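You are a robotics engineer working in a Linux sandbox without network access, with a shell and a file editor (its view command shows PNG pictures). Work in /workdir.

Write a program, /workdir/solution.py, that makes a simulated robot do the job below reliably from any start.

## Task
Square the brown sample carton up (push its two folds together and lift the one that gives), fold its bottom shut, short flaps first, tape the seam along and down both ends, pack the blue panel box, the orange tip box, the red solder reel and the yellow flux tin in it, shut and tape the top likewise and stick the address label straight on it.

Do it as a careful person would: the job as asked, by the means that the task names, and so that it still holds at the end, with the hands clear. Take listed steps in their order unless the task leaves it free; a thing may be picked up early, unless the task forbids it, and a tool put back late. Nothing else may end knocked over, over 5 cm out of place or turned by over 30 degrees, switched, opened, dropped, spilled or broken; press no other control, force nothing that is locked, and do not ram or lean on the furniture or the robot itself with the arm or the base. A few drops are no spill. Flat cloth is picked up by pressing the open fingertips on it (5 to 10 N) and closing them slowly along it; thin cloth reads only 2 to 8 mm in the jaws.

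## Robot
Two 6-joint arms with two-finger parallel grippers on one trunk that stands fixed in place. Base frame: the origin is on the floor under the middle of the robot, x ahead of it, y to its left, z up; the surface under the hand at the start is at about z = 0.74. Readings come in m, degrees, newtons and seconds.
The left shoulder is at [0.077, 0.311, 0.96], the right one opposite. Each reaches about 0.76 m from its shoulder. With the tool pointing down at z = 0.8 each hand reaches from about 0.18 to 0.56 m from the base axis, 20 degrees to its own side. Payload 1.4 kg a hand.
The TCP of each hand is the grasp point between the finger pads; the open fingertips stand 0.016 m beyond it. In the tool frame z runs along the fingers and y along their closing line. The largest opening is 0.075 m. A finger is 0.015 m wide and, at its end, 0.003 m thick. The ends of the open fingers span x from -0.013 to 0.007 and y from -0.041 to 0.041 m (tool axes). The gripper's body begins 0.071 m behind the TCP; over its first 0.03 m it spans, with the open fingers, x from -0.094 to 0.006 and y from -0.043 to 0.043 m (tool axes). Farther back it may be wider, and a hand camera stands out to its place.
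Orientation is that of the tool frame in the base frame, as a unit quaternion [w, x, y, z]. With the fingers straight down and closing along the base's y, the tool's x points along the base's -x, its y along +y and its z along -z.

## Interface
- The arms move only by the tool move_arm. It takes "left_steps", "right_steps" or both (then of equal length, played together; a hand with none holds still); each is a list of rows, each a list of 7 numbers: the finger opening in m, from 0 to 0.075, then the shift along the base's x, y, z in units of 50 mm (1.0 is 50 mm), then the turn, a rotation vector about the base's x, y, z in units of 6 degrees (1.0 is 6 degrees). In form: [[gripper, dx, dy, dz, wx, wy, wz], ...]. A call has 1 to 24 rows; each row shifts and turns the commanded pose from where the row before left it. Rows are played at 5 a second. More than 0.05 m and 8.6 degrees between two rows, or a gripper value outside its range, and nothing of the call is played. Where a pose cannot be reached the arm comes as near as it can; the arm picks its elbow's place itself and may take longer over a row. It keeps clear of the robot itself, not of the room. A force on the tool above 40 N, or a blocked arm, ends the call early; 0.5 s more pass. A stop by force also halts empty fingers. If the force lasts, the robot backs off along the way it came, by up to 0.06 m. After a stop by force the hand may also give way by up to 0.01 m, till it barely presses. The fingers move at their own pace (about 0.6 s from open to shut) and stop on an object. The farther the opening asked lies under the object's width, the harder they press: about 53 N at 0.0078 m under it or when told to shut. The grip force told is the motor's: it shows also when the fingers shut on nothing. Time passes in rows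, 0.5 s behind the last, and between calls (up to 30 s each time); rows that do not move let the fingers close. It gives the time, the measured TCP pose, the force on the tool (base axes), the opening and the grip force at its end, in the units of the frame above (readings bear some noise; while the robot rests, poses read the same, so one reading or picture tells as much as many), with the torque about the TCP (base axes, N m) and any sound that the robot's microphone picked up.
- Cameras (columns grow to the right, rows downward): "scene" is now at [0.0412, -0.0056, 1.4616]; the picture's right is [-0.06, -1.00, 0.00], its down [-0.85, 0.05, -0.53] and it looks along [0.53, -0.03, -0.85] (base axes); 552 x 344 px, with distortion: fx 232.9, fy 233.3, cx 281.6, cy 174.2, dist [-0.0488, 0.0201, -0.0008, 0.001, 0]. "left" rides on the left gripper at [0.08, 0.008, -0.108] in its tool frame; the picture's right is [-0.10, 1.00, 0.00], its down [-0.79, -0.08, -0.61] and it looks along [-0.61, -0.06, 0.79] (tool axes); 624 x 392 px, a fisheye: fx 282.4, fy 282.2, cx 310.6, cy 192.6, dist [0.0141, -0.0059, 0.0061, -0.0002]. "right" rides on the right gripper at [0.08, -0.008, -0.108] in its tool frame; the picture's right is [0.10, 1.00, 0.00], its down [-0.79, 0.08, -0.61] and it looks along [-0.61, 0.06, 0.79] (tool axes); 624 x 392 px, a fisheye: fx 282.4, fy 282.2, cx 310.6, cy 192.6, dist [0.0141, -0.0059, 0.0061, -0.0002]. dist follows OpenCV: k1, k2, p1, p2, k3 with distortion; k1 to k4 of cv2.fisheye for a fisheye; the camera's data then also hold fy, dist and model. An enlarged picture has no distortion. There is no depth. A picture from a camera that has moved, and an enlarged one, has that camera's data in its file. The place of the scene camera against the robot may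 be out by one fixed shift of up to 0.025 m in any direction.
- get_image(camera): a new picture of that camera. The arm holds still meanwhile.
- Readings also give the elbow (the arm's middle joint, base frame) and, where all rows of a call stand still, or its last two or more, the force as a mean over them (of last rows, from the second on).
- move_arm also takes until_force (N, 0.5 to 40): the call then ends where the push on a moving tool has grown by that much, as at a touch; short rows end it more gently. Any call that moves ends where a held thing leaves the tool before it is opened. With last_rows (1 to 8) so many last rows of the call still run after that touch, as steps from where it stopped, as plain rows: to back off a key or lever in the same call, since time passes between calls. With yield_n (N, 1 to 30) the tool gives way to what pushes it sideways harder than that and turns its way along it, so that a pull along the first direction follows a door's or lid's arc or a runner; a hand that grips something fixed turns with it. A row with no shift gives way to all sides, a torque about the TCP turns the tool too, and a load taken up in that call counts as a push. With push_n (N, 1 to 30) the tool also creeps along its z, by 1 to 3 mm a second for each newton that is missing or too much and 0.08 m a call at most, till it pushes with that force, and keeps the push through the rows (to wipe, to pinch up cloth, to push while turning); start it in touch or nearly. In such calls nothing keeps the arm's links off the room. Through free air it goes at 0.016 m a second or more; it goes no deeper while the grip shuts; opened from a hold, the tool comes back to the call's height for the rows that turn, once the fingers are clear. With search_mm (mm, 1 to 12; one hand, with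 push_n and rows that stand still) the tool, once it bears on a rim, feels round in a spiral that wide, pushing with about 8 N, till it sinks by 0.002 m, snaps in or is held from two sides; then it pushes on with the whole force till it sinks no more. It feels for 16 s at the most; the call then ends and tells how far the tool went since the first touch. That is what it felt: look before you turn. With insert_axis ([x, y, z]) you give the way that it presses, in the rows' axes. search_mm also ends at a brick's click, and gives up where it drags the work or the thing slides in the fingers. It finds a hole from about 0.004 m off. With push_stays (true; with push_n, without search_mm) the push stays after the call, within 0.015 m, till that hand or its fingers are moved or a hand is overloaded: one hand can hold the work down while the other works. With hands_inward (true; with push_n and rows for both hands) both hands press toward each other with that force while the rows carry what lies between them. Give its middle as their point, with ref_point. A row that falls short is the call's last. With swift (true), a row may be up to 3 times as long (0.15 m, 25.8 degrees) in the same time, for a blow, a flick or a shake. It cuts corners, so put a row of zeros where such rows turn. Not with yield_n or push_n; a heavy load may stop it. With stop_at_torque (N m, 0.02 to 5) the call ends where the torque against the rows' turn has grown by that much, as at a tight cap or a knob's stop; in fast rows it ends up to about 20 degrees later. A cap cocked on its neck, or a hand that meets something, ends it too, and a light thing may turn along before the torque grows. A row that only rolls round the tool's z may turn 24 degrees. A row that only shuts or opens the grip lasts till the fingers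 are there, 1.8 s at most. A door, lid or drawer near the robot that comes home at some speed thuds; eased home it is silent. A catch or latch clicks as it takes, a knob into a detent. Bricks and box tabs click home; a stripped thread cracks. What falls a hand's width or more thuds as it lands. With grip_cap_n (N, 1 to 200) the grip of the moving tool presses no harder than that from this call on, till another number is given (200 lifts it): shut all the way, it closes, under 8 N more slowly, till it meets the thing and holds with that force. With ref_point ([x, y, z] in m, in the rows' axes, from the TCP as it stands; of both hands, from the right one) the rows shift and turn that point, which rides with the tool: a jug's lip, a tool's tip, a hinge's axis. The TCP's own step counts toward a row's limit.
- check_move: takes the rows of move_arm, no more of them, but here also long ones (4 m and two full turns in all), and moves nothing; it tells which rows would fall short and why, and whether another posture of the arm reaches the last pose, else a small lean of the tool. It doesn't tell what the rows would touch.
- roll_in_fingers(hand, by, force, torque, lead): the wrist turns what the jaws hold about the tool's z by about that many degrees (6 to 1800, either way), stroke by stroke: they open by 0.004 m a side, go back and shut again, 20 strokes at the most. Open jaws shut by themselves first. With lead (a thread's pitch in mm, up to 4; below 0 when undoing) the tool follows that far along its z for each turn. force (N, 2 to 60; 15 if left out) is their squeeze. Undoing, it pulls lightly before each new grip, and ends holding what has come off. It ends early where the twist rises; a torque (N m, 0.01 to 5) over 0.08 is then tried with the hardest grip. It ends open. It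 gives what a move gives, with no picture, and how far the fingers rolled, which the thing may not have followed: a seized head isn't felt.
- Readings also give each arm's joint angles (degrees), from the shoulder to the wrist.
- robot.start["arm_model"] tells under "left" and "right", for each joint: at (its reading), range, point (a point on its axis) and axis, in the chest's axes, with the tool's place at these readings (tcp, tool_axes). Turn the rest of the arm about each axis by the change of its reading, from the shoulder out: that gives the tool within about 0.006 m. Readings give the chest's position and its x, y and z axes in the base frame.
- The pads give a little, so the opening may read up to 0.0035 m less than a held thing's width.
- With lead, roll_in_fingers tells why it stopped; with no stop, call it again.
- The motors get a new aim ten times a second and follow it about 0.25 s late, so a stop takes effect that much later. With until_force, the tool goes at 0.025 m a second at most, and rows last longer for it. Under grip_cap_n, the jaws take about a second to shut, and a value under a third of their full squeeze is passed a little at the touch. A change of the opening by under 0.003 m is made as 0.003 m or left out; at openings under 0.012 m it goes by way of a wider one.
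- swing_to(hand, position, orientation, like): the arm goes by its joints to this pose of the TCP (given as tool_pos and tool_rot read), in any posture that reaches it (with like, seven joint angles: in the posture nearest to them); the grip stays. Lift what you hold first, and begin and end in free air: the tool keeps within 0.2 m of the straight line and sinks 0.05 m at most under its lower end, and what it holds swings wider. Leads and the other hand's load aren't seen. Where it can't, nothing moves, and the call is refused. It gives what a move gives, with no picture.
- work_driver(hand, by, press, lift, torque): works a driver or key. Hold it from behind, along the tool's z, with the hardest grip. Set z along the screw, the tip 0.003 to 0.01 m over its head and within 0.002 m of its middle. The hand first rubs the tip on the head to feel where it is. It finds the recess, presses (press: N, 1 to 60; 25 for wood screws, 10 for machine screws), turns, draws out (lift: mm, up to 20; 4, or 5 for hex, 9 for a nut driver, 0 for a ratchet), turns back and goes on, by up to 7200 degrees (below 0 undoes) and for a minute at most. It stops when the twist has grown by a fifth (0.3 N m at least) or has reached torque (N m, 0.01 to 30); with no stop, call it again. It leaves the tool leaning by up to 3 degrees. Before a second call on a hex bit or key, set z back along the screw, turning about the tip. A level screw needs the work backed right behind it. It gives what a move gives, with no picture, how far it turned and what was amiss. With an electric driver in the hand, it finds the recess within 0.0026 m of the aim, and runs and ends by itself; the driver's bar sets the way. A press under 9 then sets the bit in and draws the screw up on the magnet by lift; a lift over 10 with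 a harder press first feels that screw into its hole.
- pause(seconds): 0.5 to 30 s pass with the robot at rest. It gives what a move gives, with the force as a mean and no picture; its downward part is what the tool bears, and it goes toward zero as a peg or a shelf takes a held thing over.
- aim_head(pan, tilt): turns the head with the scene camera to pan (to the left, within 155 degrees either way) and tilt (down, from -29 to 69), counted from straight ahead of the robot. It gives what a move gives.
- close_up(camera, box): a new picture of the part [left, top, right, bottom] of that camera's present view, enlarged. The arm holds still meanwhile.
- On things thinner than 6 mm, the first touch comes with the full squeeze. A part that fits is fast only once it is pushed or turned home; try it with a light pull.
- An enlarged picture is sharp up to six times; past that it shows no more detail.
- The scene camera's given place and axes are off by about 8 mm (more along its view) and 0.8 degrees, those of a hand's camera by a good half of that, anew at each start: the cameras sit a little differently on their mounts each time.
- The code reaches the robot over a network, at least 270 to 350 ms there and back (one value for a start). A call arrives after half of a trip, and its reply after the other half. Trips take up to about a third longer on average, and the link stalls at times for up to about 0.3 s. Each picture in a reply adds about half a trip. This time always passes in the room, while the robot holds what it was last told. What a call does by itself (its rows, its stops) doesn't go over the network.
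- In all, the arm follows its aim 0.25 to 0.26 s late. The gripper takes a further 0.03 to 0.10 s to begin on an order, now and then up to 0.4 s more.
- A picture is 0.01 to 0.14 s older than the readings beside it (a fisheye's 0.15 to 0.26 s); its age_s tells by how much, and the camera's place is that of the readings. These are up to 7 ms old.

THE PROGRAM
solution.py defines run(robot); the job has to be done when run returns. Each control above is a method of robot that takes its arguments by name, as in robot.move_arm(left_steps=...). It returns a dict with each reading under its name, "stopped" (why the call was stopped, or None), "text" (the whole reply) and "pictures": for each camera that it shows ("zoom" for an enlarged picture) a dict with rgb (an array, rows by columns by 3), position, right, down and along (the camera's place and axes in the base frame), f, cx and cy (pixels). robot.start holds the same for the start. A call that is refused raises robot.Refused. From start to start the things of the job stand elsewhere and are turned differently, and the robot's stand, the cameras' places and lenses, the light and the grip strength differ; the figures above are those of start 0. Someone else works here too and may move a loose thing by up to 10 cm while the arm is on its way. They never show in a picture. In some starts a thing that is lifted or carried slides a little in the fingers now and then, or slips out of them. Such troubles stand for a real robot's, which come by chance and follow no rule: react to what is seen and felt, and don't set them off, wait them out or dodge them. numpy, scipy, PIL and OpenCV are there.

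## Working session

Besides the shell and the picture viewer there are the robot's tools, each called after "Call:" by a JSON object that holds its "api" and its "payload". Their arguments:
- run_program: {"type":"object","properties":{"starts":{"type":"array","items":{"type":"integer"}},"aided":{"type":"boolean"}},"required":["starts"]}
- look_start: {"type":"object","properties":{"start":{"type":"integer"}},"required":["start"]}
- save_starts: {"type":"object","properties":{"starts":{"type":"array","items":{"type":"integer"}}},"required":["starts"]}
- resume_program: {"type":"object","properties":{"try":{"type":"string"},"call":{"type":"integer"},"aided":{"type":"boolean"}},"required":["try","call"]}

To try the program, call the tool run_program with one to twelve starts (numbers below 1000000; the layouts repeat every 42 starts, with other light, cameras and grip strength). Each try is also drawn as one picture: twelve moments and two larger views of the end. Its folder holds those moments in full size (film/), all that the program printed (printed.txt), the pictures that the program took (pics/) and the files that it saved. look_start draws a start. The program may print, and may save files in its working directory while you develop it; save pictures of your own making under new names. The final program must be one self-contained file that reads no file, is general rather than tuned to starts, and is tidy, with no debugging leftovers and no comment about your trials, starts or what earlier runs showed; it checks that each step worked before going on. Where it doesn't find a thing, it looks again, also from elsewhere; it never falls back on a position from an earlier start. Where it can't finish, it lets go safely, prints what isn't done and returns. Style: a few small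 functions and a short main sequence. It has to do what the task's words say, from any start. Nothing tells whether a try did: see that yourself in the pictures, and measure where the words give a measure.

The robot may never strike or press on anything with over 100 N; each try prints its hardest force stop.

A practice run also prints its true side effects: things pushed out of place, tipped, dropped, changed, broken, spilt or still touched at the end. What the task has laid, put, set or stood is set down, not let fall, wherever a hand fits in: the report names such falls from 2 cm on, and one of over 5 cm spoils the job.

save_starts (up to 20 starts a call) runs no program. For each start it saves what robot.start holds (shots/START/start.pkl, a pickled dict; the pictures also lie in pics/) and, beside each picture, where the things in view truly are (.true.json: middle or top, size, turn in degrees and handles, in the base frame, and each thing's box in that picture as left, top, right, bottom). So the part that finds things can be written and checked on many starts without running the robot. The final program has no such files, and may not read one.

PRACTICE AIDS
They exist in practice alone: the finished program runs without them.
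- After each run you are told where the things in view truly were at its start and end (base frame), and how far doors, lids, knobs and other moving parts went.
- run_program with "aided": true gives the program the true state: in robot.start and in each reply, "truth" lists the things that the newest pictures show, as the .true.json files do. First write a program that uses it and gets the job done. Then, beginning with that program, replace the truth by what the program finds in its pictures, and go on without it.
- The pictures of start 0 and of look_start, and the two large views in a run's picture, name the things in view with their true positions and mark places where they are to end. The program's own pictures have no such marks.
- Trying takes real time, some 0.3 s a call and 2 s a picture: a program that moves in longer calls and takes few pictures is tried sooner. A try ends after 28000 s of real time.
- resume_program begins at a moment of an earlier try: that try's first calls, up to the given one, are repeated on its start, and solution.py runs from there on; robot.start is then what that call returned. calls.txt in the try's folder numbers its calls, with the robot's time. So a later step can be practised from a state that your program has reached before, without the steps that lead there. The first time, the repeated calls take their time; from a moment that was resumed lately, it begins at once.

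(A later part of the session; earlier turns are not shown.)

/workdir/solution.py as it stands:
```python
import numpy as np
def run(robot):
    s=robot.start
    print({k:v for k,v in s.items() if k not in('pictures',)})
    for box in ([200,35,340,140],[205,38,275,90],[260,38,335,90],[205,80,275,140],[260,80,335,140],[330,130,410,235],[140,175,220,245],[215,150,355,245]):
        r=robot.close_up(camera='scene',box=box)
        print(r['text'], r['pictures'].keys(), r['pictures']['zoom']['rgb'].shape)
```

View /workdir/view/a.png

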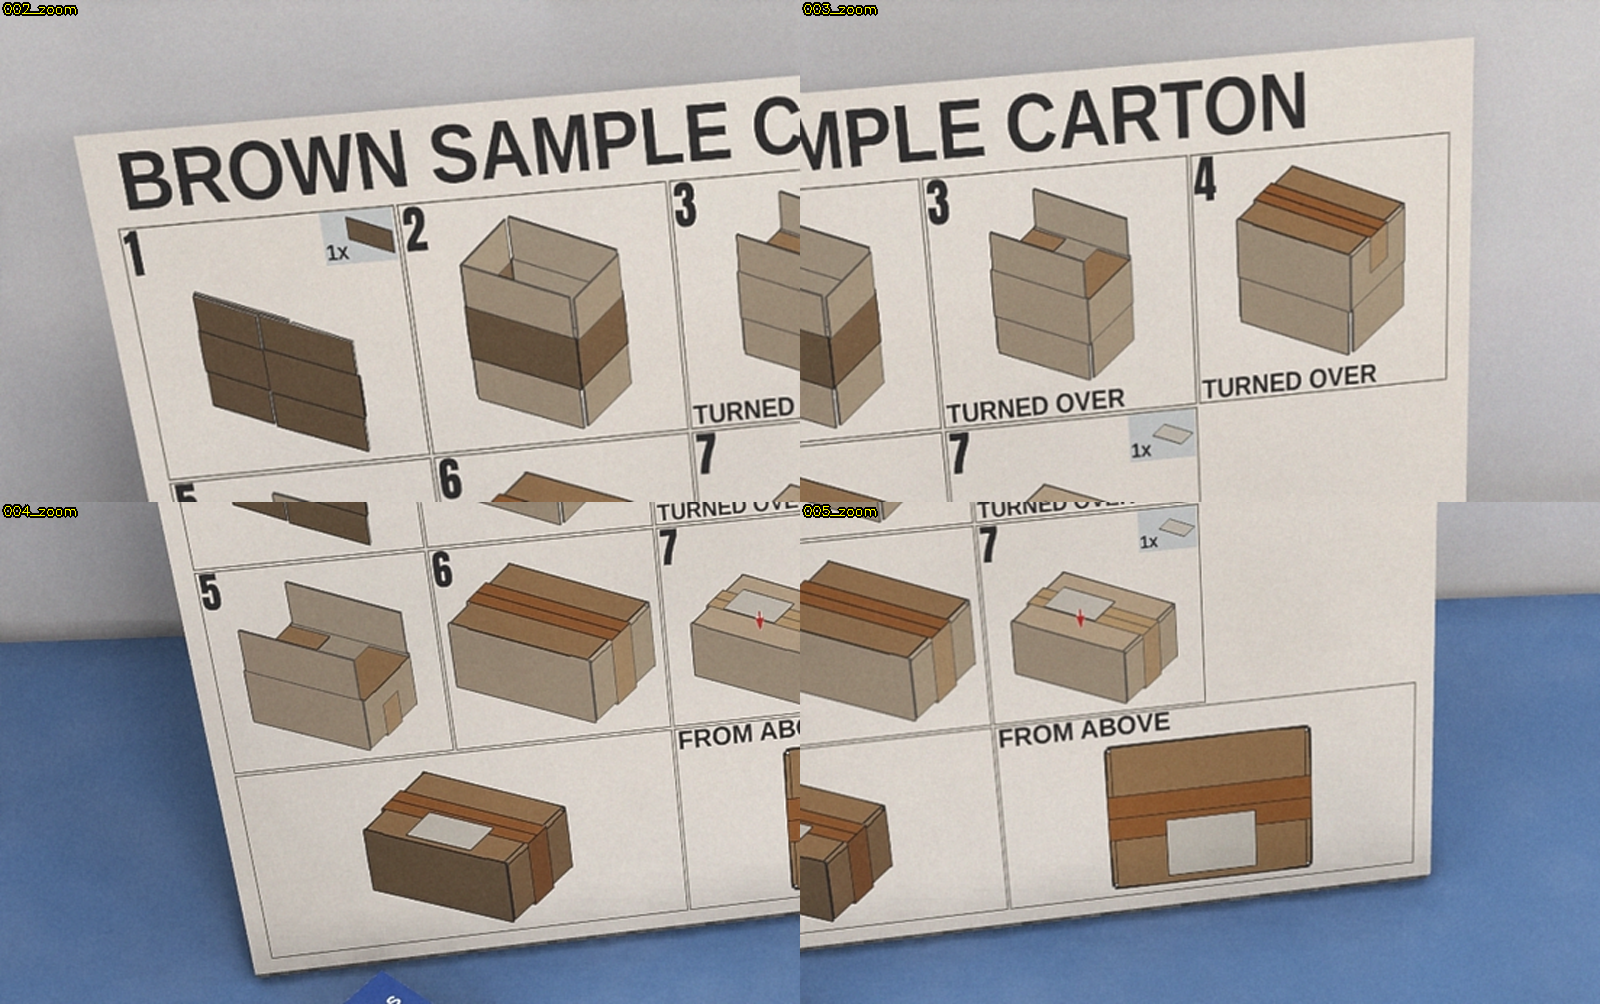

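```bash
cd /workdir; python3 - <<'EOF'
import json,glob,pickle,cv2,numpy as np
ims=[]
for s in range(20):
    d={}
    for c in('scene','left','right'):
        for t in json.load(open(f'shots/{s}/pics/000_{c}.true.json'))['things']: d[t['name']]=t
    st=pickle.load(open(f'shots/{s}/start.pkl','rb'))
    def f(n):
        t=d.get(n)
        if not t: return '-'
        return '%.2f,%.2f,%d'%(t['centre'][0],t['centre'][1],t['yaw'])
    c=d.get('brown sample carton inside',{})
    print(s,c.get('top'),c.get('yaw'),c.get('size'),'| gun',f('red tape gun'),'| fd',f('label feeder'),'|',f('blue panel box'),f('orange tip box'),f('red solder reel'),f('yellow flux tin'), d['red tape gun']['foot_top_z'])
    ims.append(cv2.resize(st['pictures']['scene']['rgb'][30:280,70:470,::-1],(400,250)))
    cv2.putText(ims[-1],str(s),(3,20),0,0.7,(0,0,255),2)
cv2.imwrite('view/a.png',np.vstack([np.hstack(ims[i*4:i*4+4]) for i in range(5)]))
print(st.keys(), st['pictures']['scene'].keys())
EOF
```

```text
0 [0.341, 0.041, 0.818] -84.0 [0.208, 0.138] | gun 0.42,-0.31,10 | fd 0.36,0.29,-103 | 0.60,0.13,-42 0.68,-0.42,100 0.55,0.26,84 0.50,-0.51,174 [0.74, 0.798]
1 [0.463, 0.144, 0.818] -92.0 [0.208, 0.138] | gun 0.52,-0.26,10 | fd 0.48,0.34,-90 | 0.69,0.18,-10 0.60,-0.43,-138 0.62,0.31,157 0.44,-0.39,170 [0.74, 0.798]
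2 [0.448, 0.078, 0.818] -108.0 [0.208, 0.138] | gun 0.47,-0.31,10 | fd 0.48,0.28,-96 | 0.69,0.23,129 0.60,-0.50,126 0.49,0.40,-18 0.42,-0.48,-78 [0.74, 0.798]
3 [0.418, 0.1, 0.818] -90.0 [0.208, 0.138] | gun 0.47,-0.26,10 | fd 0.43,0.34,-90 | 0.69,0.20,168 0.69,-0.37,-111 0.64,0.09,136 0.60,-0.43,62 [0.74, 0.798]
4 [0.468, 0.05, 0.818] -90.0 [0.208, 0.138] | gun 0.52,-0.31,10 | fd 0.48,0.28,-90 | 0.63,0.26,-102 0.67,-0.49,159 0.64,0.40,17 0.73,-0.24,110 [0.74, 0.798]
5 [0.428, 0.09, 0.818] -92.0 [0.208, 0.138] | gun 0.47,-0.26,10 | fd 0.51,0.31,-92 | 0.66,0.41,131 0.61,-0.45,57 0.69,0.07,-16 0.41,-0.43,71 [0.74, 0.798]
6 [0.259, 0.016, 0.82] -111.0 [0.208, 0.138] | gun 0.37,-0.26,10 | fd 0.33,0.34,-122 | 0.59,0.22,-166 0.65,-0.39,-147 0.54,-0.02,-112 0.34,-0.47,-161 [0.74, 0.798]
7 [0.368, 0.0, 0.818] -90.0 [0.208, 0.138] | gun 0.42,-0.36,10 | fd 0.38,0.23,-90 | 0.61,-0.02,-2 0.60,-0.51,11 0.53,0.27,178 0.43,-0.54,127 [0.74, 0.798]
8 [0.267, 0.156, 0.818] -106.0 [0.208, 0.138] | gun 0.32,-0.26,10 | fd 0.27,0.35,-88 | 0.54,0.33,-57 0.26,-0.42,-114 0.39,0.35,-101 0.47,-0.48,55 [0.74, 0.798]
9 [0.368, 0.05, 0.818] -90.0 [0.208, 0.138] | gun 0.42,-0.31,10 | fd 0.38,0.28,-90 | 0.59,0.06,-110 0.47,-0.48,-31 0.48,0.42,13 0.36,-0.46,-89 [0.74, 0.798]
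10 [0.418, 0.05, 0.818] -90.0 [0.208, 0.138] | gun 0.47,-0.31,10 | fd 0.43,0.28,-90 | 0.64,-0.01,-9 0.60,-0.46,32 0.66,0.08,157 0.69,-0.20,-70 [0.74, 0.798]
11 [0.468, 0.05, 0.818] -90.0 [0.208, 0.138] | gun 0.52,-0.31,10 | fd 0.48,0.28,-90 | 0.46,0.40,-22 0.64,-0.52,-128 0.60,0.25,158 0.52,-0.48,15 [0.74, 0.798]
12 [0.389, 0.041, 0.818] -100.0 [0.208, 0.138] | gun 0.37,-0.31,10 | fd 0.27,0.25,-80 | 0.43,0.21,14 0.54,-0.50,-149 0.44,0.36,28 0.62,-0.23,-123 [0.74, 0.798]
13 [0.435, -0.041, 0.818] -7.0 [0.208, 0.138] | gun 0.42,-0.26,10 | fd 0.43,0.37,-94 | 0.51,0.24,-164 0.45,-0.48,-138 0.32,0.33,10 0.70,-0.32,-163 [0.74, 0.798]
14 [0.377, -0.041, 0.818] -79.0 [0.208, 0.138] | gun 0.47,-0.36,10 | fd 0.40,0.20,-79 | 0.51,0.36,-116 0.38,-0.58,45 0.66,0.01,-58 0.63,-0.55,-172 [0.74, 0.798]
15 [0.334, 0.096, 0.818] -64.0 [0.208, 0.138] | gun 0.37,-0.26,10 | fd 0.26,0.36,-92 | 0.56,0.07,-60 0.67,-0.41,159 0.45,0.38,-38 0.28,-0.43,-175 [0.74, 0.798]
16 [0.368, 0.097, 0.818] -96.0 [0.208, 0.138] | gun 0.37,-0.26,10 | fd 0.31,0.33,-92 | 0.52,0.41,112 0.49,-0.50,-71 0.40,0.45,134 0.32,-0.46,-26 [0.74, 0.798]
17 [0.418, 0.1, 0.818] -90.0 [0.208, 0.138] | gun 0.47,-0.26,10 | fd 0.43,0.34,-90 | 0.49,0.47,-105 0.56,-0.44,-84 0.63,0.47,35 0.46,-0.40,-18 [0.74, 0.798]
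18 [0.359, -0.011, 0.818] -87.0 [0.208, 0.138] | gun 0.42,-0.36,10 | fd 0.38,0.24,-98 | 0.54,0.18,28 0.50,-0.53,115 0.60,-0.03,-89 0.38,-0.52,-30 [0.74, 0.798]Traceback (most recent call last):
  File "<stdin>", line 13, in <module>
KeyError: 'red tape gun'
```

```bash
cd /workdir; python3 - <<'EOF'
import json,glob,pickle,cv2,numpy as np
ims=[]
for s in range(20):
    st=pickle.load(open(f'shots/{s}/start.pkl','rb'))
    ims.append(cv2.resize(st['pictures']['scene']['rgb'][30:280,70:470,::-1],(400,250)))
    cv2.putText(ims[-1],str(s),(3,20),0,0.7,(0,0,255),2)
cv2.imwrite('view/a.png',np.vstack([np.hstack(ims[i*4:i*4+4]) for i in range(5)]))
print(st.keys(), st['pictures']['scene'].keys())
for s in range(20):
    st=pickle.load(open(f'shots/{s}/start.pkl','rb'))
    print(s, st['chest position'], st['head pan, tilt'], st['left_tool_pos'], st['pictures']['scene']['position'],st['pictures']['scene']['f'])
EOF
```

```text
dict_keys(['stopped', 'text', 't', 'left_tool_pos', 'left_tool_rot', 'left_ft_force', 'left_wrist_torque', 'left_gripper_width', 'left_grip_force', 'left_joint angles', 'left_elbow', 'right_tool_pos', 'right_tool_rot', 'right_ft_force', 'right_wrist_torque', 'right_gripper_width', 'right_grip_force', 'right_joint angles', 'right_elbow', 'chest position', 'chest axes', 'head pan, tilt', 'pictures', 'arm_model']) dict_keys(['position', 'right', 'down', 'along', 'f', 'cx', 'cy', 'fy', 'dist', 'model', 'age_s', 'rgb'])
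0 [-0.0001, -0.0001, 0.96] [-3.6, 58.2] [0.2611, 0.463, 0.9841] [ 0.0412 -0.0056  1.4616] 232.9
1 [-0.0002, 0.0001, 0.9599] [-2.5, 44.4] [0.2346, 0.4913, 1.006] [ 0.0611 -0.0046  1.4851] 300.3
2 [0.0001, -0.0001, 0.96] [-5.9, 55.4] [0.3693, 0.2141, 0.9551] [ 0.0454 -0.0095  1.466 ] 276.8
3 [-0.0001, 0.0003, 0.9599] [2.7, 53.7] [0.2948, 0.1563, 1.0243] [0.0484 0.0045 1.4687] 281.7
4 [-0.0001, -0.0001, 0.96] [-7.4, 52.0] [0.2453, 0.4759, 1.0108] [ 0.0502 -0.0126  1.4716] 277.4
5 [-0.0, 0.0001, 0.9601] [4.4, 63.3] [0.2458, 0.478, 1.025] [0.0326 0.006  1.4541] 238.3
6 [0.0, -0.0001, 0.96] [0.9, 62.2] [0.2586, 0.0867, 1.0079] [3.4700e-02 1.3000e-03 1.4557e+00] 254.5
7 [0.0001, 0.0, 0.9599] [2.0, 50.5] [0.3171, 0.1016, 0.9799] [0.053  0.0034 1.4741] 222.9
8 [-0.0001, 0.0, 0.96] [5.1, 62.2] [0.3246, 0.2214, 0.9837] [0.0344 0.0072 1.4557] 224.3
9 [-0.0001, 0.0001, 0.9599] [3.2, 56.1] [0.2507, 0.106, 1.0161] [0.0445 0.0051 1.4647] 229.5
10 [-0.0001, 0.0002, 0.96] [-5.7, 55.2] [0.3522, 0.1804, 0.956] [ 0.0457 -0.0091  1.4663] 257.2
11 [0.0001, -0.0001, 0.9601] [-3.2, 54.0] [0.2554, 0.4727, 1.009] [ 0.0478 -0.0053  1.4682] 222.8
12 [-0.0, -0.0002, 0.9599] [-11.3, 54.3] [0.2512, 0.4777, 1.0166] [ 0.0457 -0.0183  1.4677] 218.5
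13 [0.0001, 0.0, 0.9599] [-0.6, 53.3] [0.3185, 0.0988, 0.9558] [ 4.9000e-02 -1.1000e-03  1.4693e+00] 254.3
14 [-0.0, -0.0001, 0.96] [-7.4, 52.5] [0.3245, 0.0757, 0.9563] [ 0.0495 -0.0124  1.4707] 257.3
15 [-0.0002, 0.0001, 0.9601] [-1.2, 61.1] [0.3299, 0.2167, 0.955] [ 0.0365 -0.0017  1.4572] 262.2
16 [-0.0001, -0.0, 0.96] [0.6, 62.7] [0.287, 0.1714, 1.014] [3.3800e-02 8.0000e-04 1.4551e+00] 246.6
17 [0.0001, 0.0001, 0.9602] [-10.0, 49.5] [0.2268, 0.5027, 0.9957] [ 0.053  -0.0175  1.4758] 224.9
18 [-0.0001, -0.0001, 0.9599] [-8.7, 54.4] [0.3171, 0.0997, 0.9585] [ 0.0463 -0.0141  1.4676] 225.9
19 [0.0, 0.0, 0.96] [8.7, 59.9] [0.2217, 0.5064, 0.9469] [0.0375 0.0127 1.459 ] 262.1
```

View /workdir/view/a.png

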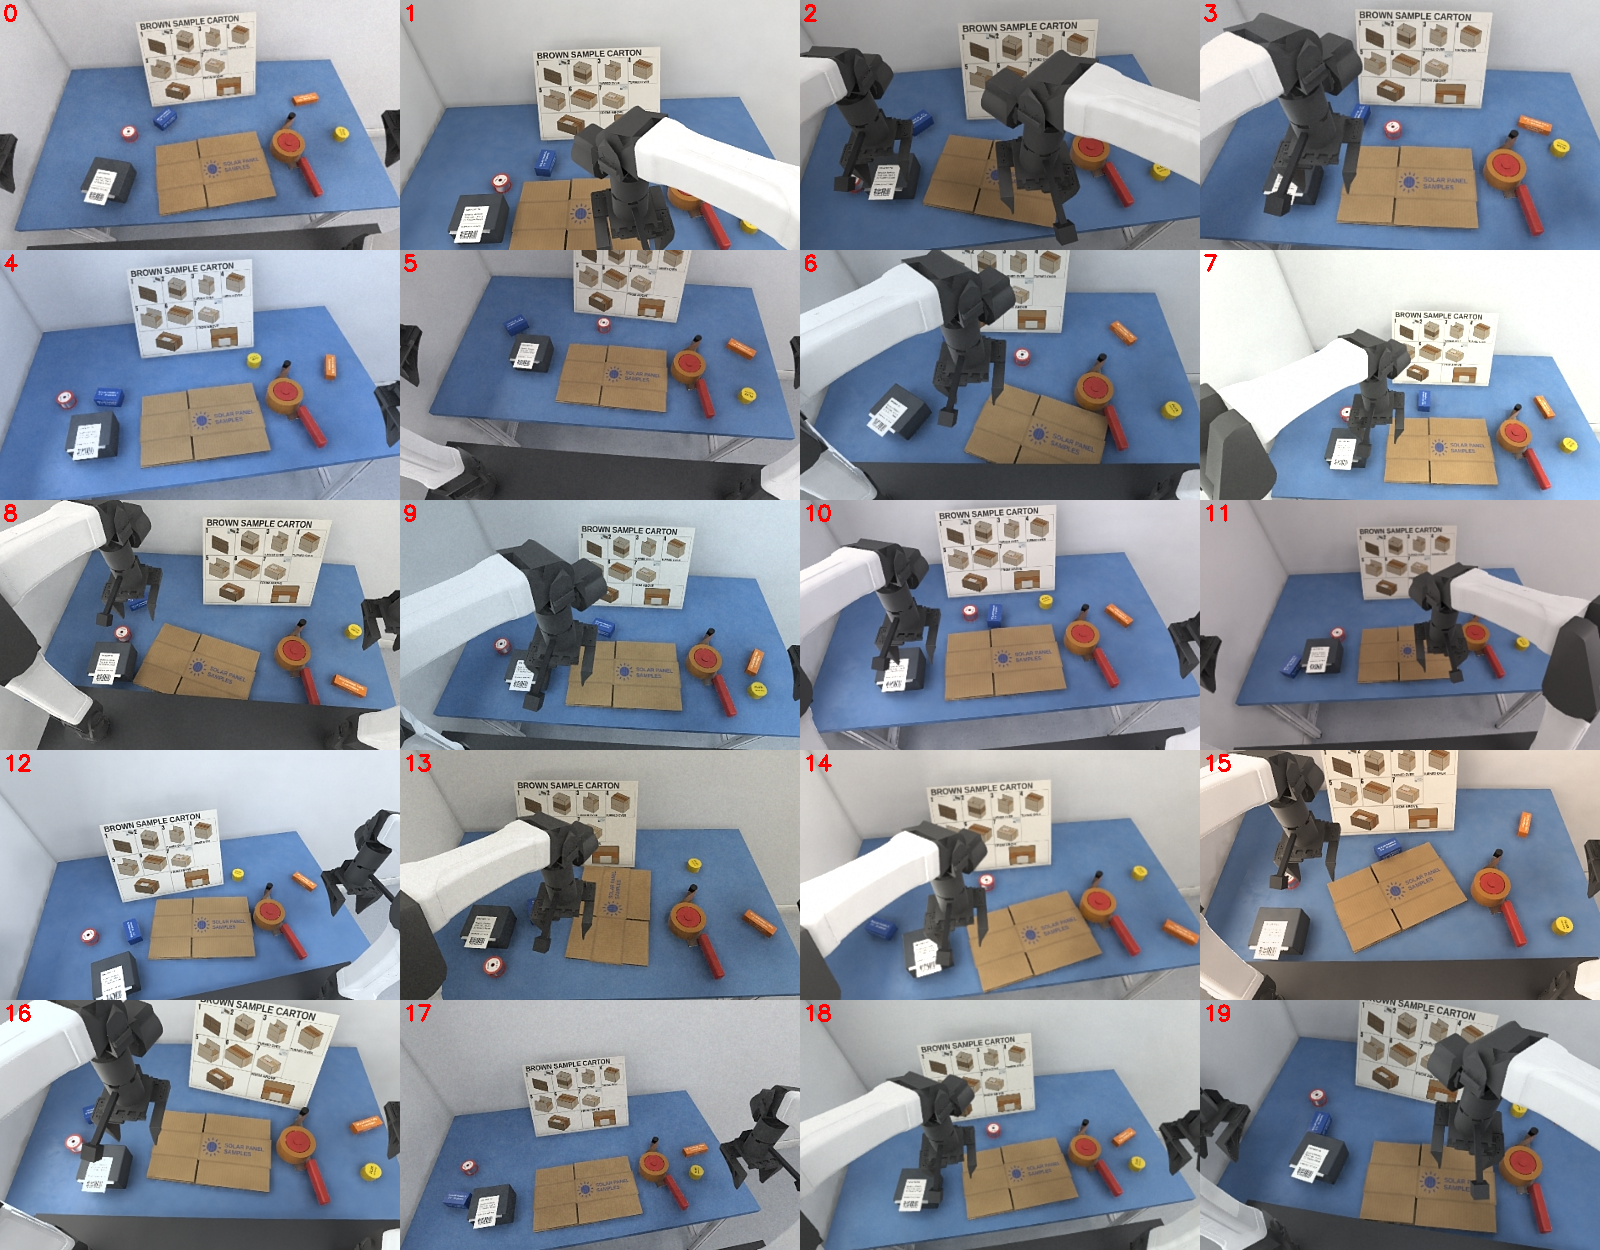

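```bash
cd /workdir; python3 -c "import mujoco" ; python3 -c "import matplotlib; print(matplotlib.__version__)"; python3 -c "import numba"; which gcc g++; pip list 2>/dev/null | head -40
python3 - <<'EOF'
import pickle,numpy as np
from scipy.spatial.transform import Rotation as Ro
np.set_printoptions(precision=4,suppress=True)
for s in (0,2,6):
  st=pickle.load(open(f'shots/{s}/start.pkl','rb'))
  for h in('left','right'):
    m=st['arm_model'][h]
    P=np.array(m['point']);A=np.array(m['axis']);q=np.radians(m['at'])
    T=np.eye(4);T[:3,:3]=np.array(m['tool_axes']).T;T[:3,3]=m['tcp']
    q0=np.radians([0,0,0,90,0,90,0])
    P=P.copy();A=A.copy()
    for j in range(7):
        if j==2: continue
        R=Ro.from_rotvec(A[j]/np.linalg.norm(A[j])*(q0[j]-q[j])).as_matrix()
        for k in range(j+1,7):
            P[k]=P[j]+R@(P[k]-P[j]);A[k]=R@A[k]
        T[:3,3]=P[j]+R@(T[:3,3]-P[j]);T[:3,:3]=R@T[:3,:3]
    if s==0 or h=='left': print(s,h,'\n',np.hstack([P,A]),'\n',T[:3])
EOF
```

```text
0 left 
 [[ 0.06    0.3    -0.0409  0.      0.     -1.    ]
 [ 0.08    0.3     0.     -0.0001  1.      0.    ]
 [ 0.08    0.3     0.      0.      0.      0.    ]
 [ 0.08    0.3     0.264  -0.0001  1.      0.    ]
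 [ 0.325   0.3     0.324  -0.0001  1.     -0.    ]
 [ 0.3989  0.3001  0.3635 -0.     -0.      1.    ]
 [ 0.4343  0.3     0.324  -1.     -0.0001 -0.    ]] 
 [[ 0.     -0.0001  1.      0.5653]
 [ 0.      1.      0.0001  0.3   ]
 [-1.      0.0001  0.      0.28  ]]
0 right 
 [[ 0.06   -0.3    -0.0409  0.      0.      1.    ]
 [ 0.0799 -0.3     0.     -0.      1.      0.    ]
 [ 0.0799 -0.3     0.      0.      0.      0.    ]
 [ 0.08   -0.3     0.264  -0.      1.     -0.    ]
 [ 0.325  -0.3     0.3241 -0.      1.     -0.    ]
 [ 0.3991 -0.3     0.3635 -0.     -0.     -1.    ]
 [ 0.4343 -0.3     0.3241  1.     -0.      0.0001]] 
 [[ 0.      0.      1.      0.5653]
 [-0.0001  1.     -0.     -0.2999]
 [-1.     -0.0001  0.0001  0.28  ]]
2 left 
 [[ 0.06    0.3    -0.0409  0.      0.     -1.    ]
 [ 0.08    0.2999  0.     -0.0001  1.      0.    ]
 [ 0.08    0.2999  0.      0.      0.      0.    ]
 [ 0.0799  0.2999  0.264  -0.0001  1.     -0.    ]
 [ 0.325   0.3     0.324  -0.0001  1.     -0.    ]
 [ 0.3989  0.3     0.3635 -0.     -0.      1.    ]
 [ 0.4343  0.3     0.324  -1.     -0.     -0.    ]] 
 [[ 0.     -0.      1.      0.5653]
 [ 0.      1.      0.      0.3001]
 [-1.      0.      0.      0.28  ]]
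6 left 
 [[ 0.06    0.3    -0.0409  0.      0.     -1.    ]
 [ 0.08    0.3     0.     -0.0001  1.      0.    ]
 [ 0.08    0.3     0.      0.      0.      0.    ]
 [ 0.08    0.2999  0.264  -0.0001  1.      0.    ]
 [ 0.325   0.3     0.324  -0.0001  1.     -0.    ]
 [ 0.3989  0.3     0.3635 -0.0001 -0.      1.    ]
 [ 0.4343  0.3     0.3241 -1.     -0.     -0.0001]] 
 [[ 0.0001 -0.      1.      0.5653]
 [ 0.0001  1.      0.      0.3001]
 [-1.      0.      0.0001  0.2801]]Traceback (most recent call last):
  File "<string>", line 1, in <module>
    import matplotlib; print(matplotlib.__version__)
    ^^^^^^^^^^^^^^^^^
ModuleNotFoundError: No module named 'matplotlib'
Traceback (most recent call last):
  File "<string>", line 1, in <module>
    import numba
ModuleNotFoundError: No module named 'numba'
which: no gcc in (/usr/local/sbin:/usr/local/bin:/usr/sbin:/usr/bin:/sbin:/bin)
which: no g++ in (/usr/local/sbin:/usr/local/bin:/usr/sbin:/usr/bin:/sbin:/bin)
```

```bash
cd /workdir; python3 -c "import mujoco; print(mujoco.__version__)"; python3 --version; python3 -c "import skimage" 2>&1 | tail -1; df -h /workdir | tail -1
```

```text
3.10.0
Python 3.13.15
ModuleNotFoundError: No module named 'skimage'
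/dev/vda        252G  1.4G   80G   2% /
```

```bash
cd /workdir; cat > dev/base.py <<'EOF'
import numpy as np, cv2, pickle
from scipy.spatial.transform import Rotation as Ro
np.set_printoptions(precision=4,suppress=True,linewidth=200)
SIDE={'left':1,'right':-1}
def A(*a): return np.array(a,float)
def unit(v): v=np.asarray(v,float); return v/np.linalg.norm(v)
def rot(axis,deg): return Ro.from_rotvec(unit(axis)*np.radians(deg)).as_matrix()
X,Y,Z=np.eye(3)
def q2R(q): return Ro.from_quat([q[1],q[2],q[3],q[0]]).as_matrix()
def R2q(R): q=Ro.from_matrix(R).as_quat(); return [q[3],q[0],q[1],q[2]]
def rv(R): return Ro.from_matrix(R).as_rotvec()
def frame(z,x):
    z=unit(z); x=unit(np.asarray(x,float)-z*np.dot(x,z)); return np.column_stack([x,np.cross(z,x),z])
DOWN=frame(-Z,-X)
LO=A(-148,-88,2,-88,2,-118); HI=A(173,118,175,88,178,118)
def fk(h,q,all=False):
    s=SIDE[h]; q=list(q)
    if len(q)==7: q=q[:2]+q[3:]
    R=rot(Z,-s*q[0]); p=A(.06,.3*s,.96)+R@A(.02,0,0); pts=[p]
    R=R@rot(Y,q[1]); p=p+R@A(0,0,.264); pts.append(p)
    R=R@rot(Y,q[2]-90); p=p+R@A(.245,0,.06); pts.append(p)
    R=R@rot(Y,q[3]); p=p+R@A(.074,0,0); pts.append(p)
    R=R@rot(Z,s*(q[4]-90))@rot(X,-s*q[5]); p=p+R@A(.1663,0,-.044)
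    R=R@np.array([[0,0,1.],[0,1,0],[-1,0,0]])
    return (p,R,pts) if all else (p,R)
def ik(h,p,R):
    s=SIDE[h]; w=p-.1663*R[:,2]-.044*R[:,0]-A(.06,.3*s,.96)
    yaw=np.degrees(np.arctan2(w[1],w[0])); B=rot(Z,yaw); w=B.T@w; Rl=B.T@R
    side=np.degrees(np.arcsin(np.clip(Rl[1,2],-1,1))); pit=np.degrees(np.arctan2(-Rl[2,2],Rl[0,2]))
    if pit<-90: pit+=360
    M=(rot(Y,pit)@rot(Z,side)).T@Rl
    roll=np.degrees(np.arctan2(M[2,1],M[1,1]))
    u=w-rot(Y,pit)@A(.074,0,0)-A(.02,0,0); d=np.hypot(u[0],u[2]); l1,l2=.264,np.hypot(.245,.06)
    c=(l1*l1+d*d-l2*l2)/(2*l1*d)
    if abs(c)>1: return None
    q2=np.degrees(np.arctan2(u[0],u[2])-np.arccos(c))
    f=u-rot(Y,q2)@A(0,0,.264)
    fp=np.degrees(np.arctan2(-f[2],f[0])+np.arctan2(.06,.245))
    return A(-s*yaw,q2,(fp-q2+90+90)%360-90,(pit-fp+180)%360-180,90+s*side,-s*roll)
def margin(h,p,R):
    q=ik(h,p,R)
    return -99 if q is None else min((q-LO).min(),(HI-q).min(),q[2]-16)
EOF
python3 - <<'EOF'
exec(open('dev/base.py').read())
for s in (0,2,6):
  st=pickle.load(open(f'shots/{s}/start.pkl','rb'))
  for h in SIDE:
    p,R=fk(h,st[h+'_joint angles']);print(p-st[h+'_tool_pos'],np.degrees(rv(R.T@q2R(st[h+'_tool_rot']))),ik(h,np.array(st[h+'_tool_pos']),q2R(st[h+'_tool_rot'])),st[h+'_joint angles'])
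rng=np.random.default_rng(0)
for i in range(5):
    q=A(*rng.uniform([-60,-30,30,-80,10,-110],[60,80,150,80,170,110]))
    for h in SIDE: print(np.abs(ik(h,*fk(h,q))-q).max(),end=' ')
EOF
cat > dev/e1.py <<'EOF'
def run(robot):
    import time
    s=robot.start
    def show(r):
        print(r['t'],r['right_tool_pos'],np.degrees(rv(q2R(r['right_tool_rot'])@DOWN.T)),r['right_ft_force'],r['stopped'],list(r.get('pictures',{}).keys()), time.time()-t0)
    t0=time.time()
    r=robot.move_arm(right_steps=[[.075,.2,.4,-.1,0,0,0]]*8); print(r['text']); print(r.keys()); show(r)
    for i in range(3):
        r=robot.move_arm(right_steps=[[.075,0,0,0,0,0,0]]*2); show(r)
    for i in range(4):
        r=robot.move_arm(right_steps=[[.075,.04,0,0,0,0,0]]); show(r)
    for i in range(4):
        r=robot.move_arm(right_steps=[[.075,-.04,0,0,0,0,0]]); show(r)
    for i in range(4):
        r=robot.move_arm(right_steps=[[.075,0,0,.04,0,0,0]]); show(r)
    r=robot.pause(seconds=.5); show(r)
    r=robot.get_image(camera='right'); print(r.keys(), r['text']); print(time.time()-t0)
    r=robot.close_up(camera='right',box=[200,80,424,260]); print(r['text'],{k:v for k,v in r['pictures']['zoom'].items() if k!='rgb'}); print(time.time()-t0)
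    r=robot.check_move(right_steps=[[.075,8,0,0,0,0,0]]); print(r)
    print([m for m in dir(robot) if not m.startswith('_')])
EOF
cat dev/base.py dev/e1.py > solution.py
```

```text
[-0.0002  0.0001 -0.    ] [0.0691 0.0064 0.101 ] [-33.3735   4.6617  98.8312  76.3507  90.4458 -33.3741] [-33.4, 4.6, 0.0, 98.9, 76.3, 90.5, -33.3]
[ 0.0003  0.0001 -0.0003] [0.0502 0.0615 0.1125] [-33.2208   5.0051  96.1441  78.4747  90.5755 -33.1081] [-33.2, 5.0, 0.0, 96.2, 78.4, 90.5, -33.2]
[-0.0001  0.0001  0.0001] [-0.0218  0.0511 -0.1141] [13.702  19.8802 86.7263 72.9483 90.109  13.8161] [13.7, 19.8, 0.0, 86.8, 72.9, 90.1, 13.7]
[-0. -0. -0.] [ 0.0211 -0.0815 -0.0143] [42.1396 13.0653 85.8213 81.267  90.1701 42.0253] [42.1, 13.1, 0.0, 85.8, 81.3, 90.1, 42.0]
[-0.0002  0.0003 -0.    ] [ 0.0786 -0.017   0.1147] [41.2069 11.4249 85.6558 82.8547 89.752  41.0924] [41.2, 11.4, 0.0, 85.7, 82.9, 89.8, 41.2]
[-0.      0.0002 -0.0001] [-0.0627 -0.0215  0.0137] [-36.5687   5.3484 104.8186  69.6523  90.4366 -36.4548] [-36.5, 5.3, 0.0, 104.9, 69.6, 90.5, -36.4]
9.947598300641403e-14 9.947598300641403e-14 2.842170943040401e-14 2.842170943040401e-14 2.842170943040401e-14 2.842170943040401e-14 8.526512829121202e-14 8.526512829121202e-14 3.907985046680551e-14 3.907985046680551e-14 
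```

Call:
{"api": "run_program", "payload": {"starts": [0]}}

```text
start 0: the program ran to its end; ended at 22 s after 20 calls; force stops 0; side effects: none; picture: runs/003_start0/film.png
truly, at the start (base frame, m): brown sample carton middle [0.383, 0.045, 0.742], turned -84.0 degrees; blue panel box middle [0.605, 0.133, 0.759], turned -42.0 degrees; brown sample carton inside top [0.341, 0.041, 0.818], turned -84.0 degrees; orange tip box middle [0.675, -0.425, 0.752], turned 100.0 degrees; red solder reel middle [0.546, 0.259, 0.756], turned 84.0 degrees; yellow flux tin middle [0.498, -0.507, 0.755], turned 174.0 degrees; address label middle [0.324, 0.3, 0.815], turned -103.0 degrees; label feeder middle [0.356, 0.293, 0.777], turned -103.0 degrees; red tape gun middle [0.419, -0.306, 0.769], turned 10.0 degrees; brown sample carton right bottom flap middle [0.32, -0.148, 0.744], turned to -0.0 degrees (shut 90.0, open 0.0); brown sample carton back bottom flap middle [0.313, -0.113, 0.751], turned to 0.0 degrees (shut 90.0, open 0.0); brown sample carton right wall middle [0.402, -0.139, 0.744], turned to 2.0 degrees (shut 90.0, open 0.0)
truly, at the end (base frame, m): brown sample carton middle [0.383, 0.045, 0.742], turned -84.0 degrees; blue panel box middle [0.605, 0.133, 0.759], turned -42.0 degrees; brown sample carton inside top [0.341, 0.041, 0.818], turned -84.0 degrees; orange tip box middle [0.675, -0.425, 0.752], turned 100.0 degrees; red solder reel middle [0.546, 0.259, 0.756], turned 84.0 degrees; yellow flux tin middle [0.498, -0.507, 0.755], turned 174.0 degrees; address label middle [0.324, 0.3, 0.815], turned -103.0 degrees; red tape gun middle [0.419, -0.306, 0.769], turned 10.0 degrees; brown sample carton right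 bottom flap middle [0.32, -0.148, 0.744], turned to -0.0 degrees (shut 90.0, open 0.0); brown sample carton right wall middle [0.402, -0.139, 0.744], turned to 2.0 degrees (shut 90.0, open 0.0); brown sample carton back bottom flap middle [0.313, -0.113, 0.751], turned to 0.0 degrees (shut 90.0, open 0.0); label feeder middle [0.356, 0.293, 0.777], turned -103.0 degrees; brown sample carton back wall middle [0.399, -0.104, 0.751], turned to 178.0 degrees (shut 90.0, open 0.0); brown sample carton right top flap middle [0.484, -0.13, 0.744], turned to -0.0 degrees (shut 90.0, open 0.0); brown sample carton back top flap middle [0.484, -0.095, 0.751], turned to 0.0 degrees (shut 90.0, open 0.0); brown sample carton front bottom flap middle [0.297, 0.036, 0.742], turned to 0.0 degrees (shut 90.0, open 0.0)
truly, parts that move: brown sample carton right bottom flap turns from 90 (shut) to 0 (open) degrees: -0 at the start, -0 to -0 on the way, -0 at the end; brown sample carton back bottom flap turns from 90 (shut) to 0 (open) degrees: 0 at the start, 0 to 0 on the way, 0 at the end; brown sample carton right wall turns from 90 (shut) to 0 (open) degrees: 2 at the start, 2 to 2 on the way, 2 at the end; brown sample carton back wall turns from 90 (shut) to 0 (open) degrees: 178 at the start, 178 to 178 on the way, 178 at the end; brown sample carton back top flap turns from 90 (shut) to 0 (open) degrees: 0 at the start, 0 to 0 on the way, 0 at the end; brown sample carton front bottom flap turns from 90 (shut) to 0 (open) degrees: 0 at the start, 0 to 0 on the way, 0 at the end; brown sample carton left bottom flap turns from 90 (shut) to 0 (open) degrees: 0 at the start, 0 to 0 on the way, 0 at the end; brown sample carton front top flap turns from 90 (shut) to 0 (open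) degrees: 0 at the start, 0 to 0 on the way, 0 at the end
tures'])
2.3 [0.3414, -0.302, 0.9553] [-0.2292  0.      0.    ] [-2.8, -0.5, -0.9] None [] 1.001704454421997
3.6 [0.3417, -0.302, 0.9545] [-0.2292  0.1146  0.    ] [-1.1, -0.7, -0.7] None [] 1.5106689929962158
4.9 [0.3417, -0.302, 0.9546] [-0.2292  0.1146  0.    ] [0.0, 0.0, -0.3] None [] 2.0618324279785156
6.1 [0.3418, -0.302, 0.9546] [-0.2292  0.1146  0.    ] [-1.0, -0.4, -0.3] None [] 2.637101173400879
7.3 [0.3451, -0.3025, 0.9549] [-0.2292  0.      0.    ] [-3.0, 0.3, -0.5] None [] 3.528635263442993
8.3 [0.3466, -0.3021, 0.9549] [-0.2292 -0.1146  0.    ] [-3.3, -0.5, -1.5] None [] 4.138405799865723
9.4 [0.3479, -0.3025, 0.9543] [-0.2292  0.      0.    ] [-1.4, 0.4, -0.2] None [] 4.715550184249878
10.5 [0.3503, -0.3025, 0.9543] [-0.2292 -0.1146  0.    ] [-0.8, 0.2, -0.4] None [] 5.227061033248901
11.5 [0.3501, -0.3029, 0.9544] [-0.2292 -0.1146  0.    ] [1.7, 0.2, 0.7] None [] 5.673636198043823
12.6 [0.3482, -0.3029, 0.9532] [-0.2292  0.1146 -0.1146] [0.9, 0.1, 1.5] None [] 6.46126914024353
13.7 [0.3452, -0.3029, 0.9527] [-0.2292  0.2292 -0.1146] [2.7, -0.8, 0.9] None [] 6.9091715812683105
14.8 [0.3437, -0.3023, 0.9537] [-0.2292  0.2292  0.    ] [4.6, -0.3, 1.5] None [] 7.3404200077056885
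15.9 [0.3429, -0.303, 0.9543] [-0.2292  0.3438 -0.1146] [-2.0, -0.4, -1.6] None [] 7.783579111099243
16.9 [0.3423, -0.3023, 0.9559] [-0.2292  0.4584  0.    ] [-0.4, -0.6, -0.8] None [] 8.273262977600098
18.0 [0.343, -0.3023, 0.9578] [-0.2292  0.3438  0.    ] [0.1, -0.6, 0.0] None [] 8.988755464553833
19.0 [0.3431, -0.3029, 0.9599] [-0.2292  0.3438 -0.1146] [-2.2, 0.0, -1.4] None [] 9.486446380615234
20.4 [0.3432, -0.3026, 0.9599] [-0.2292  0.3438  0.    ] [0.0, 0.1, -0.5] None [] 10.007831573486328
dict_keys(['stopped', 'text', 'taken', 'pictures']) taken
11.107625722885132
2.50 times; it has an f, cx and cy of its own {'position': array([ 0.2635, -0.3094,  1.0678]), 'right': array([-0.0962,  0.9954, -0.0036]), 'down': array([0.7905, 0.0786, 0.6074]), 'along': array([ 0.6049,  0.0556, -0.7944]), 'f': 705.2, 'cx': 307.4, 'cy': 378.2, 'age_s': 0.25}
12.235046148300171
{'stopped': None, 'text': 'right hand would fall short: row 1 (row 1: joint 4 at its end (1 is at the shoulder); short by 0.276 m and 0.0 degrees; no clear posture reaches the last pose from here)', 'right hand would fall short': 'row 1 (row 1: joint 4 at its end (1 is at the shoulder); short by 0.276 m and 0.0 degrees; no clear posture reaches the last pose from here)', 'pictures': {}}
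['Refused', 'start']
```

```bash
cd /workdir; ls runs; ls runs/*003*/pics | head -40; cat runs/003*/printed.txt
```

```text
002_start0
003_start0
000_left.json
000_left.png
000_right.json
000_right.png
000_scene.json
000_scene.png
021_right.json
021_right.png
022_zoom.json
022_zoom.png
t: 2.3
left_tool_pos: [0.2611, 0.463, 0.9841]
left_tool_rot: [-0.001, 0.0, 1.0, 0.004]
left_ft_force: [-0.2, 0.9, -0.4]
left_wrist_torque: [-0.02, -0.04, -0.03]
left_gripper_width: 0.0751
left_grip_force: 0.0
left_joint angles: [-33.3, 4.6, 0.0, 98.9, 76.3, 90.5, -33.3]
left_elbow: [0.094, 0.3229, 1.2231]
right_tool_pos: [0.3414, -0.302, 0.9553]
right_tool_rot: [0.0, 0.0, 1.0, -0.002]
right_ft_force: [-2.8, -0.5, -0.9]
right_wrist_torque: [0.05, -0.02, 0.05]
right_gripper_width: 0.0751
right_grip_force: 0.0
right_joint angles: [-0.3, 11.9, 0.0, 97.1, 71.1, 90.2, -0.3]
right_elbow: [0.134, -0.3001, 1.218]
right joints allow a turn about the tool's z of: [120.0, -120.0]
chest position: [-0.0001, -0.0001, 0.96]
chest axes: [[1.0, 0.0, 0.0], [0.0, 1.0, 0.0], [0.0, 0.0, 1.0]]
head pan, tilt: [-3.6, 58.2]
dict_keys(['stopped', 'text', 't', 'left_tool_pos', 'left_tool_rot', 'left_ft_force', 'left_wrist_torque', 'left_gripper_width', 'left_grip_force', 'left_joint angles', 'left_elbow', 'right_tool_pos', 'right_tool_rot', 'right_ft_force', 'right_wrist_torque', 'right_gripper_width', 'right_grip_force', 'right_joint angles', 'right_elbow', "right joints allow a turn about the tool's z of", 'chest position', 'chest axes', 'head pan, tilt', 'pictures'])
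2.3 [0.3414, -0.302, 0.9553] [-0.2292  0.      0.    ] [-2.8, -0.5, -0.9] None [] 1.001704454421997
3.6 [0.3417, -0.302, 0.9545] [-0.2292  0.1146  0.    ] [-1.1, -0.7, -0.7] None [] 1.5106689929962158
4.9 [0.3417, -0.302, 0.9546] [-0.2292  0.1146  0.    ] [0.0, 0.0, -0.3] None [] 2.0618324279785156
6.1 [0.3418, -0.302, 0.9546] [-0.2292  0.1146  0.    ] [-1.0, -0.4, -0.3] None [] 2.637101173400879
7.3 [0.3451, -0.3025, 0.9549] [-0.2292  0.      0.    ] [-3.0, 0.3, -0.5] None [] 3.528635263442993
8.3 [0.3466, -0.3021, 0.9549] [-0.2292 -0.1146  0.    ] [-3.3, -0.5, -1.5] None [] 4.138405799865723
9.4 [0.3479, -0.3025, 0.9543] [-0.2292  0.      0.    ] [-1.4, 0.4, -0.2] None [] 4.715550184249878
10.5 [0.3503, -0.3025, 0.9543] [-0.2292 -0.1146  0.    ] [-0.8, 0.2, -0.4] None [] 5.227061033248901
11.5 [0.3501, -0.3029, 0.9544] [-0.2292 -0.1146  0.    ] [1.7, 0.2, 0.7] None [] 5.673636198043823
12.6 [0.3482, -0.3029, 0.9532] [-0.2292  0.1146 -0.1146] [0.9, 0.1, 1.5] None [] 6.46126914024353
13.7 [0.3452, -0.3029, 0.9527] [-0.2292  0.2292 -0.1146] [2.7, -0.8, 0.9] None [] 6.9091715812683105
14.8 [0.3437, -0.3023, 0.9537] [-0.2292  0.2292  0.    ] [4.6, -0.3, 1.5] None [] 7.3404200077056885
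15.9 [0.3429, -0.303, 0.9543] [-0.2292  0.3438 -0.1146] [-2.0, -0.4, -1.6] None [] 7.783579111099243
16.9 [0.3423, -0.3023, 0.9559] [-0.2292  0.4584  0.    ] [-0.4, -0.6, -0.8] None [] 8.273262977600098
18.0 [0.343, -0.3023, 0.9578] [-0.2292  0.3438  0.    ] [0.1, -0.6, 0.0] None [] 8.988755464553833
19.0 [0.3431, -0.3029, 0.9599] [-0.2292  0.3438 -0.1146] [-2.2, 0.0, -1.4] None [] 9.486446380615234
20.4 [0.3432, -0.3026, 0.9599] [-0.2292  0.3438  0.    ] [0.0, 0.1, -0.5] None [] 10.007831573486328
dict_keys(['stopped', 'text', 'taken', 'pictures']) taken
11.107625722885132
2.50 times; it has an f, cx and cy of its own {'position': array([ 0.2635, -0.3094,  1.0678]), 'right': array([-0.0962,  0.9954, -0.0036]), 'down': array([0.7905, 0.0786, 0.6074]), 'along': array([ 0.6049,  0.0556, -0.7944]), 'f': 705.2, 'cx': 307.4, 'cy': 378.2, 'age_s': 0.25}
12.235046148300171
{'stopped': None, 'text': 'right hand would fall short: row 1 (row 1: joint 4 at its end (1 is at the shoulder); short by 0.276 m and 0.0 degrees; no clear posture reaches the last pose from here)', 'right hand would fall short': 'row 1 (row 1: joint 4 at its end (1 is at the shoulder); short by 0.276 m and 0.0 degrees; no clear posture reaches the last pose from here)', 'pictures': {}}
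['Refused', 'start']
```

```bash
cd /workdir; cat > dev/rig.py <<'EOF'

LOG=[]
def log(*a):
    s=' '.join(str(np.round(x,4)) if isinstance(x,(np.ndarray,float)) else str(x) for x in a)
    open('log.txt','a').write(s+'\n')
def lerp(a,b,t):
    return (a[0]+(b[0]-a[0])*t, Ro.from_rotvec(rv(b[1]@a[1].T)*t).as_matrix()@a[1], a[2]+(b[2]-a[2])*t)
class Rig:
    def __init__(s,robot):
        s.r=robot; s.last=robot.start; s.cmd={}; s.n=0; s.truth={}
        for h in SIDE: s.cmd[h]=(*s.pose(h),min(.075,s.last[h+'_gripper_width']))
        s.note(robot.start)
    def note(s,r):
        s.truth={t['name'].replace('brown sample carton','C'):t for t in r.get('truth',[])} or s.truth
    def pose(s,h): return np.array(s.last[h+'_tool_pos']),q2R(s.last[h+'_tool_rot'])
    def force(s,h): return np.array(s.last[h+'_ft_force'])
    def width(s,h): return s.last[h+'_gripper_width']
    def call(s,name,**k):
        r=getattr(s.r,name)(**k); s.n+=1; s.note(r)
        if 't' in r: s.last=r
        return r
    def go(s,left=None,right=None,step=.03,turn=7,**opt):
        """left/right: list of (p,R,grip); None keeps"""
        paths={h:(p if isinstance(p,list) else [p]) for h,p in (('left',left),('right',right)) if p is not None}
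        cur={h:s.cmd[h] for h in paths}; pts={h:[cur[h]] for h in paths}
        for k in range(max(map(len,paths.values()))):
            nxt={}
            for h,p in paths.items():
                w=tuple(p[min(k,len(p)-1)])+(None,None)
                nxt[h]=tuple(cur[h][i] if w[i] is None else w[i] for i in range(3))
            n=max(max(np.linalg.norm(nxt[h][0]-cur[h][0])/step,np.degrees(np.linalg.norm(rv(nxt[h][1]@cur[h][1].T)))/turn) for h in paths)
            n=max(1,int(np.ceil(n-1e-6)))
            for h in paths: pts[h]+=[lerp(cur[h],nxt[h],(i+1)/n) for i in range(n)]
            cur=nxt
        N=len(pts[h])-1
        for a in range(0,N,24):
            b=min(N,a+24)
            rows={h+'_steps':[[float(np.clip(q[2],0,.075)),*map(float,(q[0]-p[0])/.05),*map(float,np.degrees(rv(q[1]@p[1].T))/6)] for p,q in zip(P[a:b],P[a+1:b+1])] for h,P in pts.items()}
            r=s.call('move_arm',**rows,**opt)
            for h in paths: s.cmd[h]=pts[h][b]
            extra=[k+': '+str(r[k]) for k in r if 'short' in k or 'sound' in k or 'hear' in k]
            if extra: log('  !',s.n,extra)
            if r['stopped']:
                log('  stopped',s.n,r['stopped'])
                for h in paths: s.cmd[h]=(*s.pose(h),s.cmd[h][2])
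                return False
        return True
    def hand(s,h,path,**k): return s.go(**{h:path},**k)
    def grip(s,h,w,**k): return s.hand(h,(None,None,w),**k)
    def shot(s,cam): return s.call('get_image',camera=cam)['pictures'][cam]
    def zoom(s,cam,box): return s.call('close_up',camera=cam,box=[int(b) for b in box])['pictures']['zoom']
    def st(s,tag=''):
        o=[f'#{s.n} t={s.last["t"]}',tag]
        for h in SIDE:
            p,R=s.pose(h); o+=[h[0].upper(),p,'e',np.round((p-s.cmd[h][0])*1000).astype(int),'F',np.round(s.force(h)).astype(int),'w',s.width(h)]
        log(*o)
    def ct(s):
        c=s.truth.get('C'); o=[]
        if c: o+=['C',c['centre'],c['yaw'],c['tilt'],c['size']]
        o+=[''.join(w[0] for w in k.split()[1:])+'=%d'%t['now'] for k,t in sorted(s.truth.items()) if 'now' in t]
        log('   ',*o)
def project(pic,P):
    d=np.asarray(P,float)-pic['position']; x,y,z=d@pic['right'],d@pic['down'],d@pic['along']
    x,y=x/z,y/z; k=pic.get('dist')
    if k is not None and pic['model']=='fisheye':
        r=np.hypot(x,y)+1e-9; t=np.arctan(r); m=t*(1+k[0]*t**2+k[1]*t**4+k[2]*t**6+k[3]*t**8)/r; x,y=x*m,y*m
    elif k is not None:
        r2=x*x+y*y; m=1+k[0]*r2+k[1]*r2*r2+k[4]*r2**3
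        x,y=x*m+2*k[2]*x*y+k[3]*(r2+2*x*x),y*m+k[2]*(r2+2*y*y)+2*k[3]*x*y
    return np.stack([pic['f']*x+pic['cx'],pic.get('fy',pic['f'])*y+pic['cy']],-1)
def rays(pic,uv):
    uv=np.asarray(uv,float); K=np.array([[pic['f'],0,pic['cx']],[0,pic.get('fy',pic['f']),pic['cy']],[0,0,1]]); k=pic.get('dist')
    f=uv.reshape(-1,1,2)
    if k is not None and pic['model']=='fisheye': n=cv2.fisheye.undistortPoints(f,K,np.array(k,float))
    else: n=cv2.undistortPoints(f,K,None if k is None else np.array(k,float))
    n=n.reshape(uv.shape)
    return n[...,:1]*np.array(pic['right'])+n[...,1:]*np.array(pic['down'])+np.array(pic['along'])
def on_z(pic,uv,z):
    d=rays(pic,uv); o=np.array(pic['position']); return o+d*((z-o[2])/d[...,2:])
def look_pose(h,target,dist,az,el,roll=0):
    """tool pose so that the hand camera sits dist from target, looking along azimuth az, el below the horizon"""
    d=rot(Z,az)@rot(Y,el)@X; right=rot(d,roll)@rot(Z,az)@Y; C=np.column_stack([right,np.cross(d,right),d])
    s=SIDE[h]; Ct=np.column_stack([A(-.1*s,1,0),A(-.79,-.08*s,-.61),A(-.61,-.06*s,.79)]); U,_,V=np.linalg.svd(Ct); Ct=U@V
    R=C@Ct.T
    return np.asarray(target)-d*dist-R@A(.08,.008*s,-.108),R
EOF
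cat > dev/mk <<'EOF'
#!/bin/bash
cd /workdir; cat dev/base.py dev/rig.py "$@" > solution.py; python3 -m py_compile solution.py && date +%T
EOF
chmod +x dev/mk
cat > dev/e2.py <<'EOF'
def run(robot):
    g=Rig(robot)
    tip=A(.545,-.30,.769)
    def view(h,t,az,el,dist,boxes):
        p,R=look_pose(h,t,dist,az,el)
        log(h,p,margin(h,p,R))
        if margin(h,p,R)<0 or p[2]<.8: return
        g.hand(h,(p,R)); g.call('pause',seconds=.5); g.st()
        pic=g.shot(h); u=project(pic,t)
        for b in boxes: g.zoom(h,[u[0]-b*1.6,u[1]-b,u[0]+b*1.6,u[1]+b])
    view('right',A(.47,-.30,.77),0,88,.30,[110])
    view('right',tip,0,88,.26,[60])
    view('right',tip,50,60,.27,[70])
    view('right',tip,-50,60,.27,[70])
    view('left',A(.33,.3,.8),0,55,.27,[70])
    view('left',A(.33,.3,.8),-60,50,.3,[70])
EOF
dev/mk dev/e2.py
```

```text
10:14:45
```

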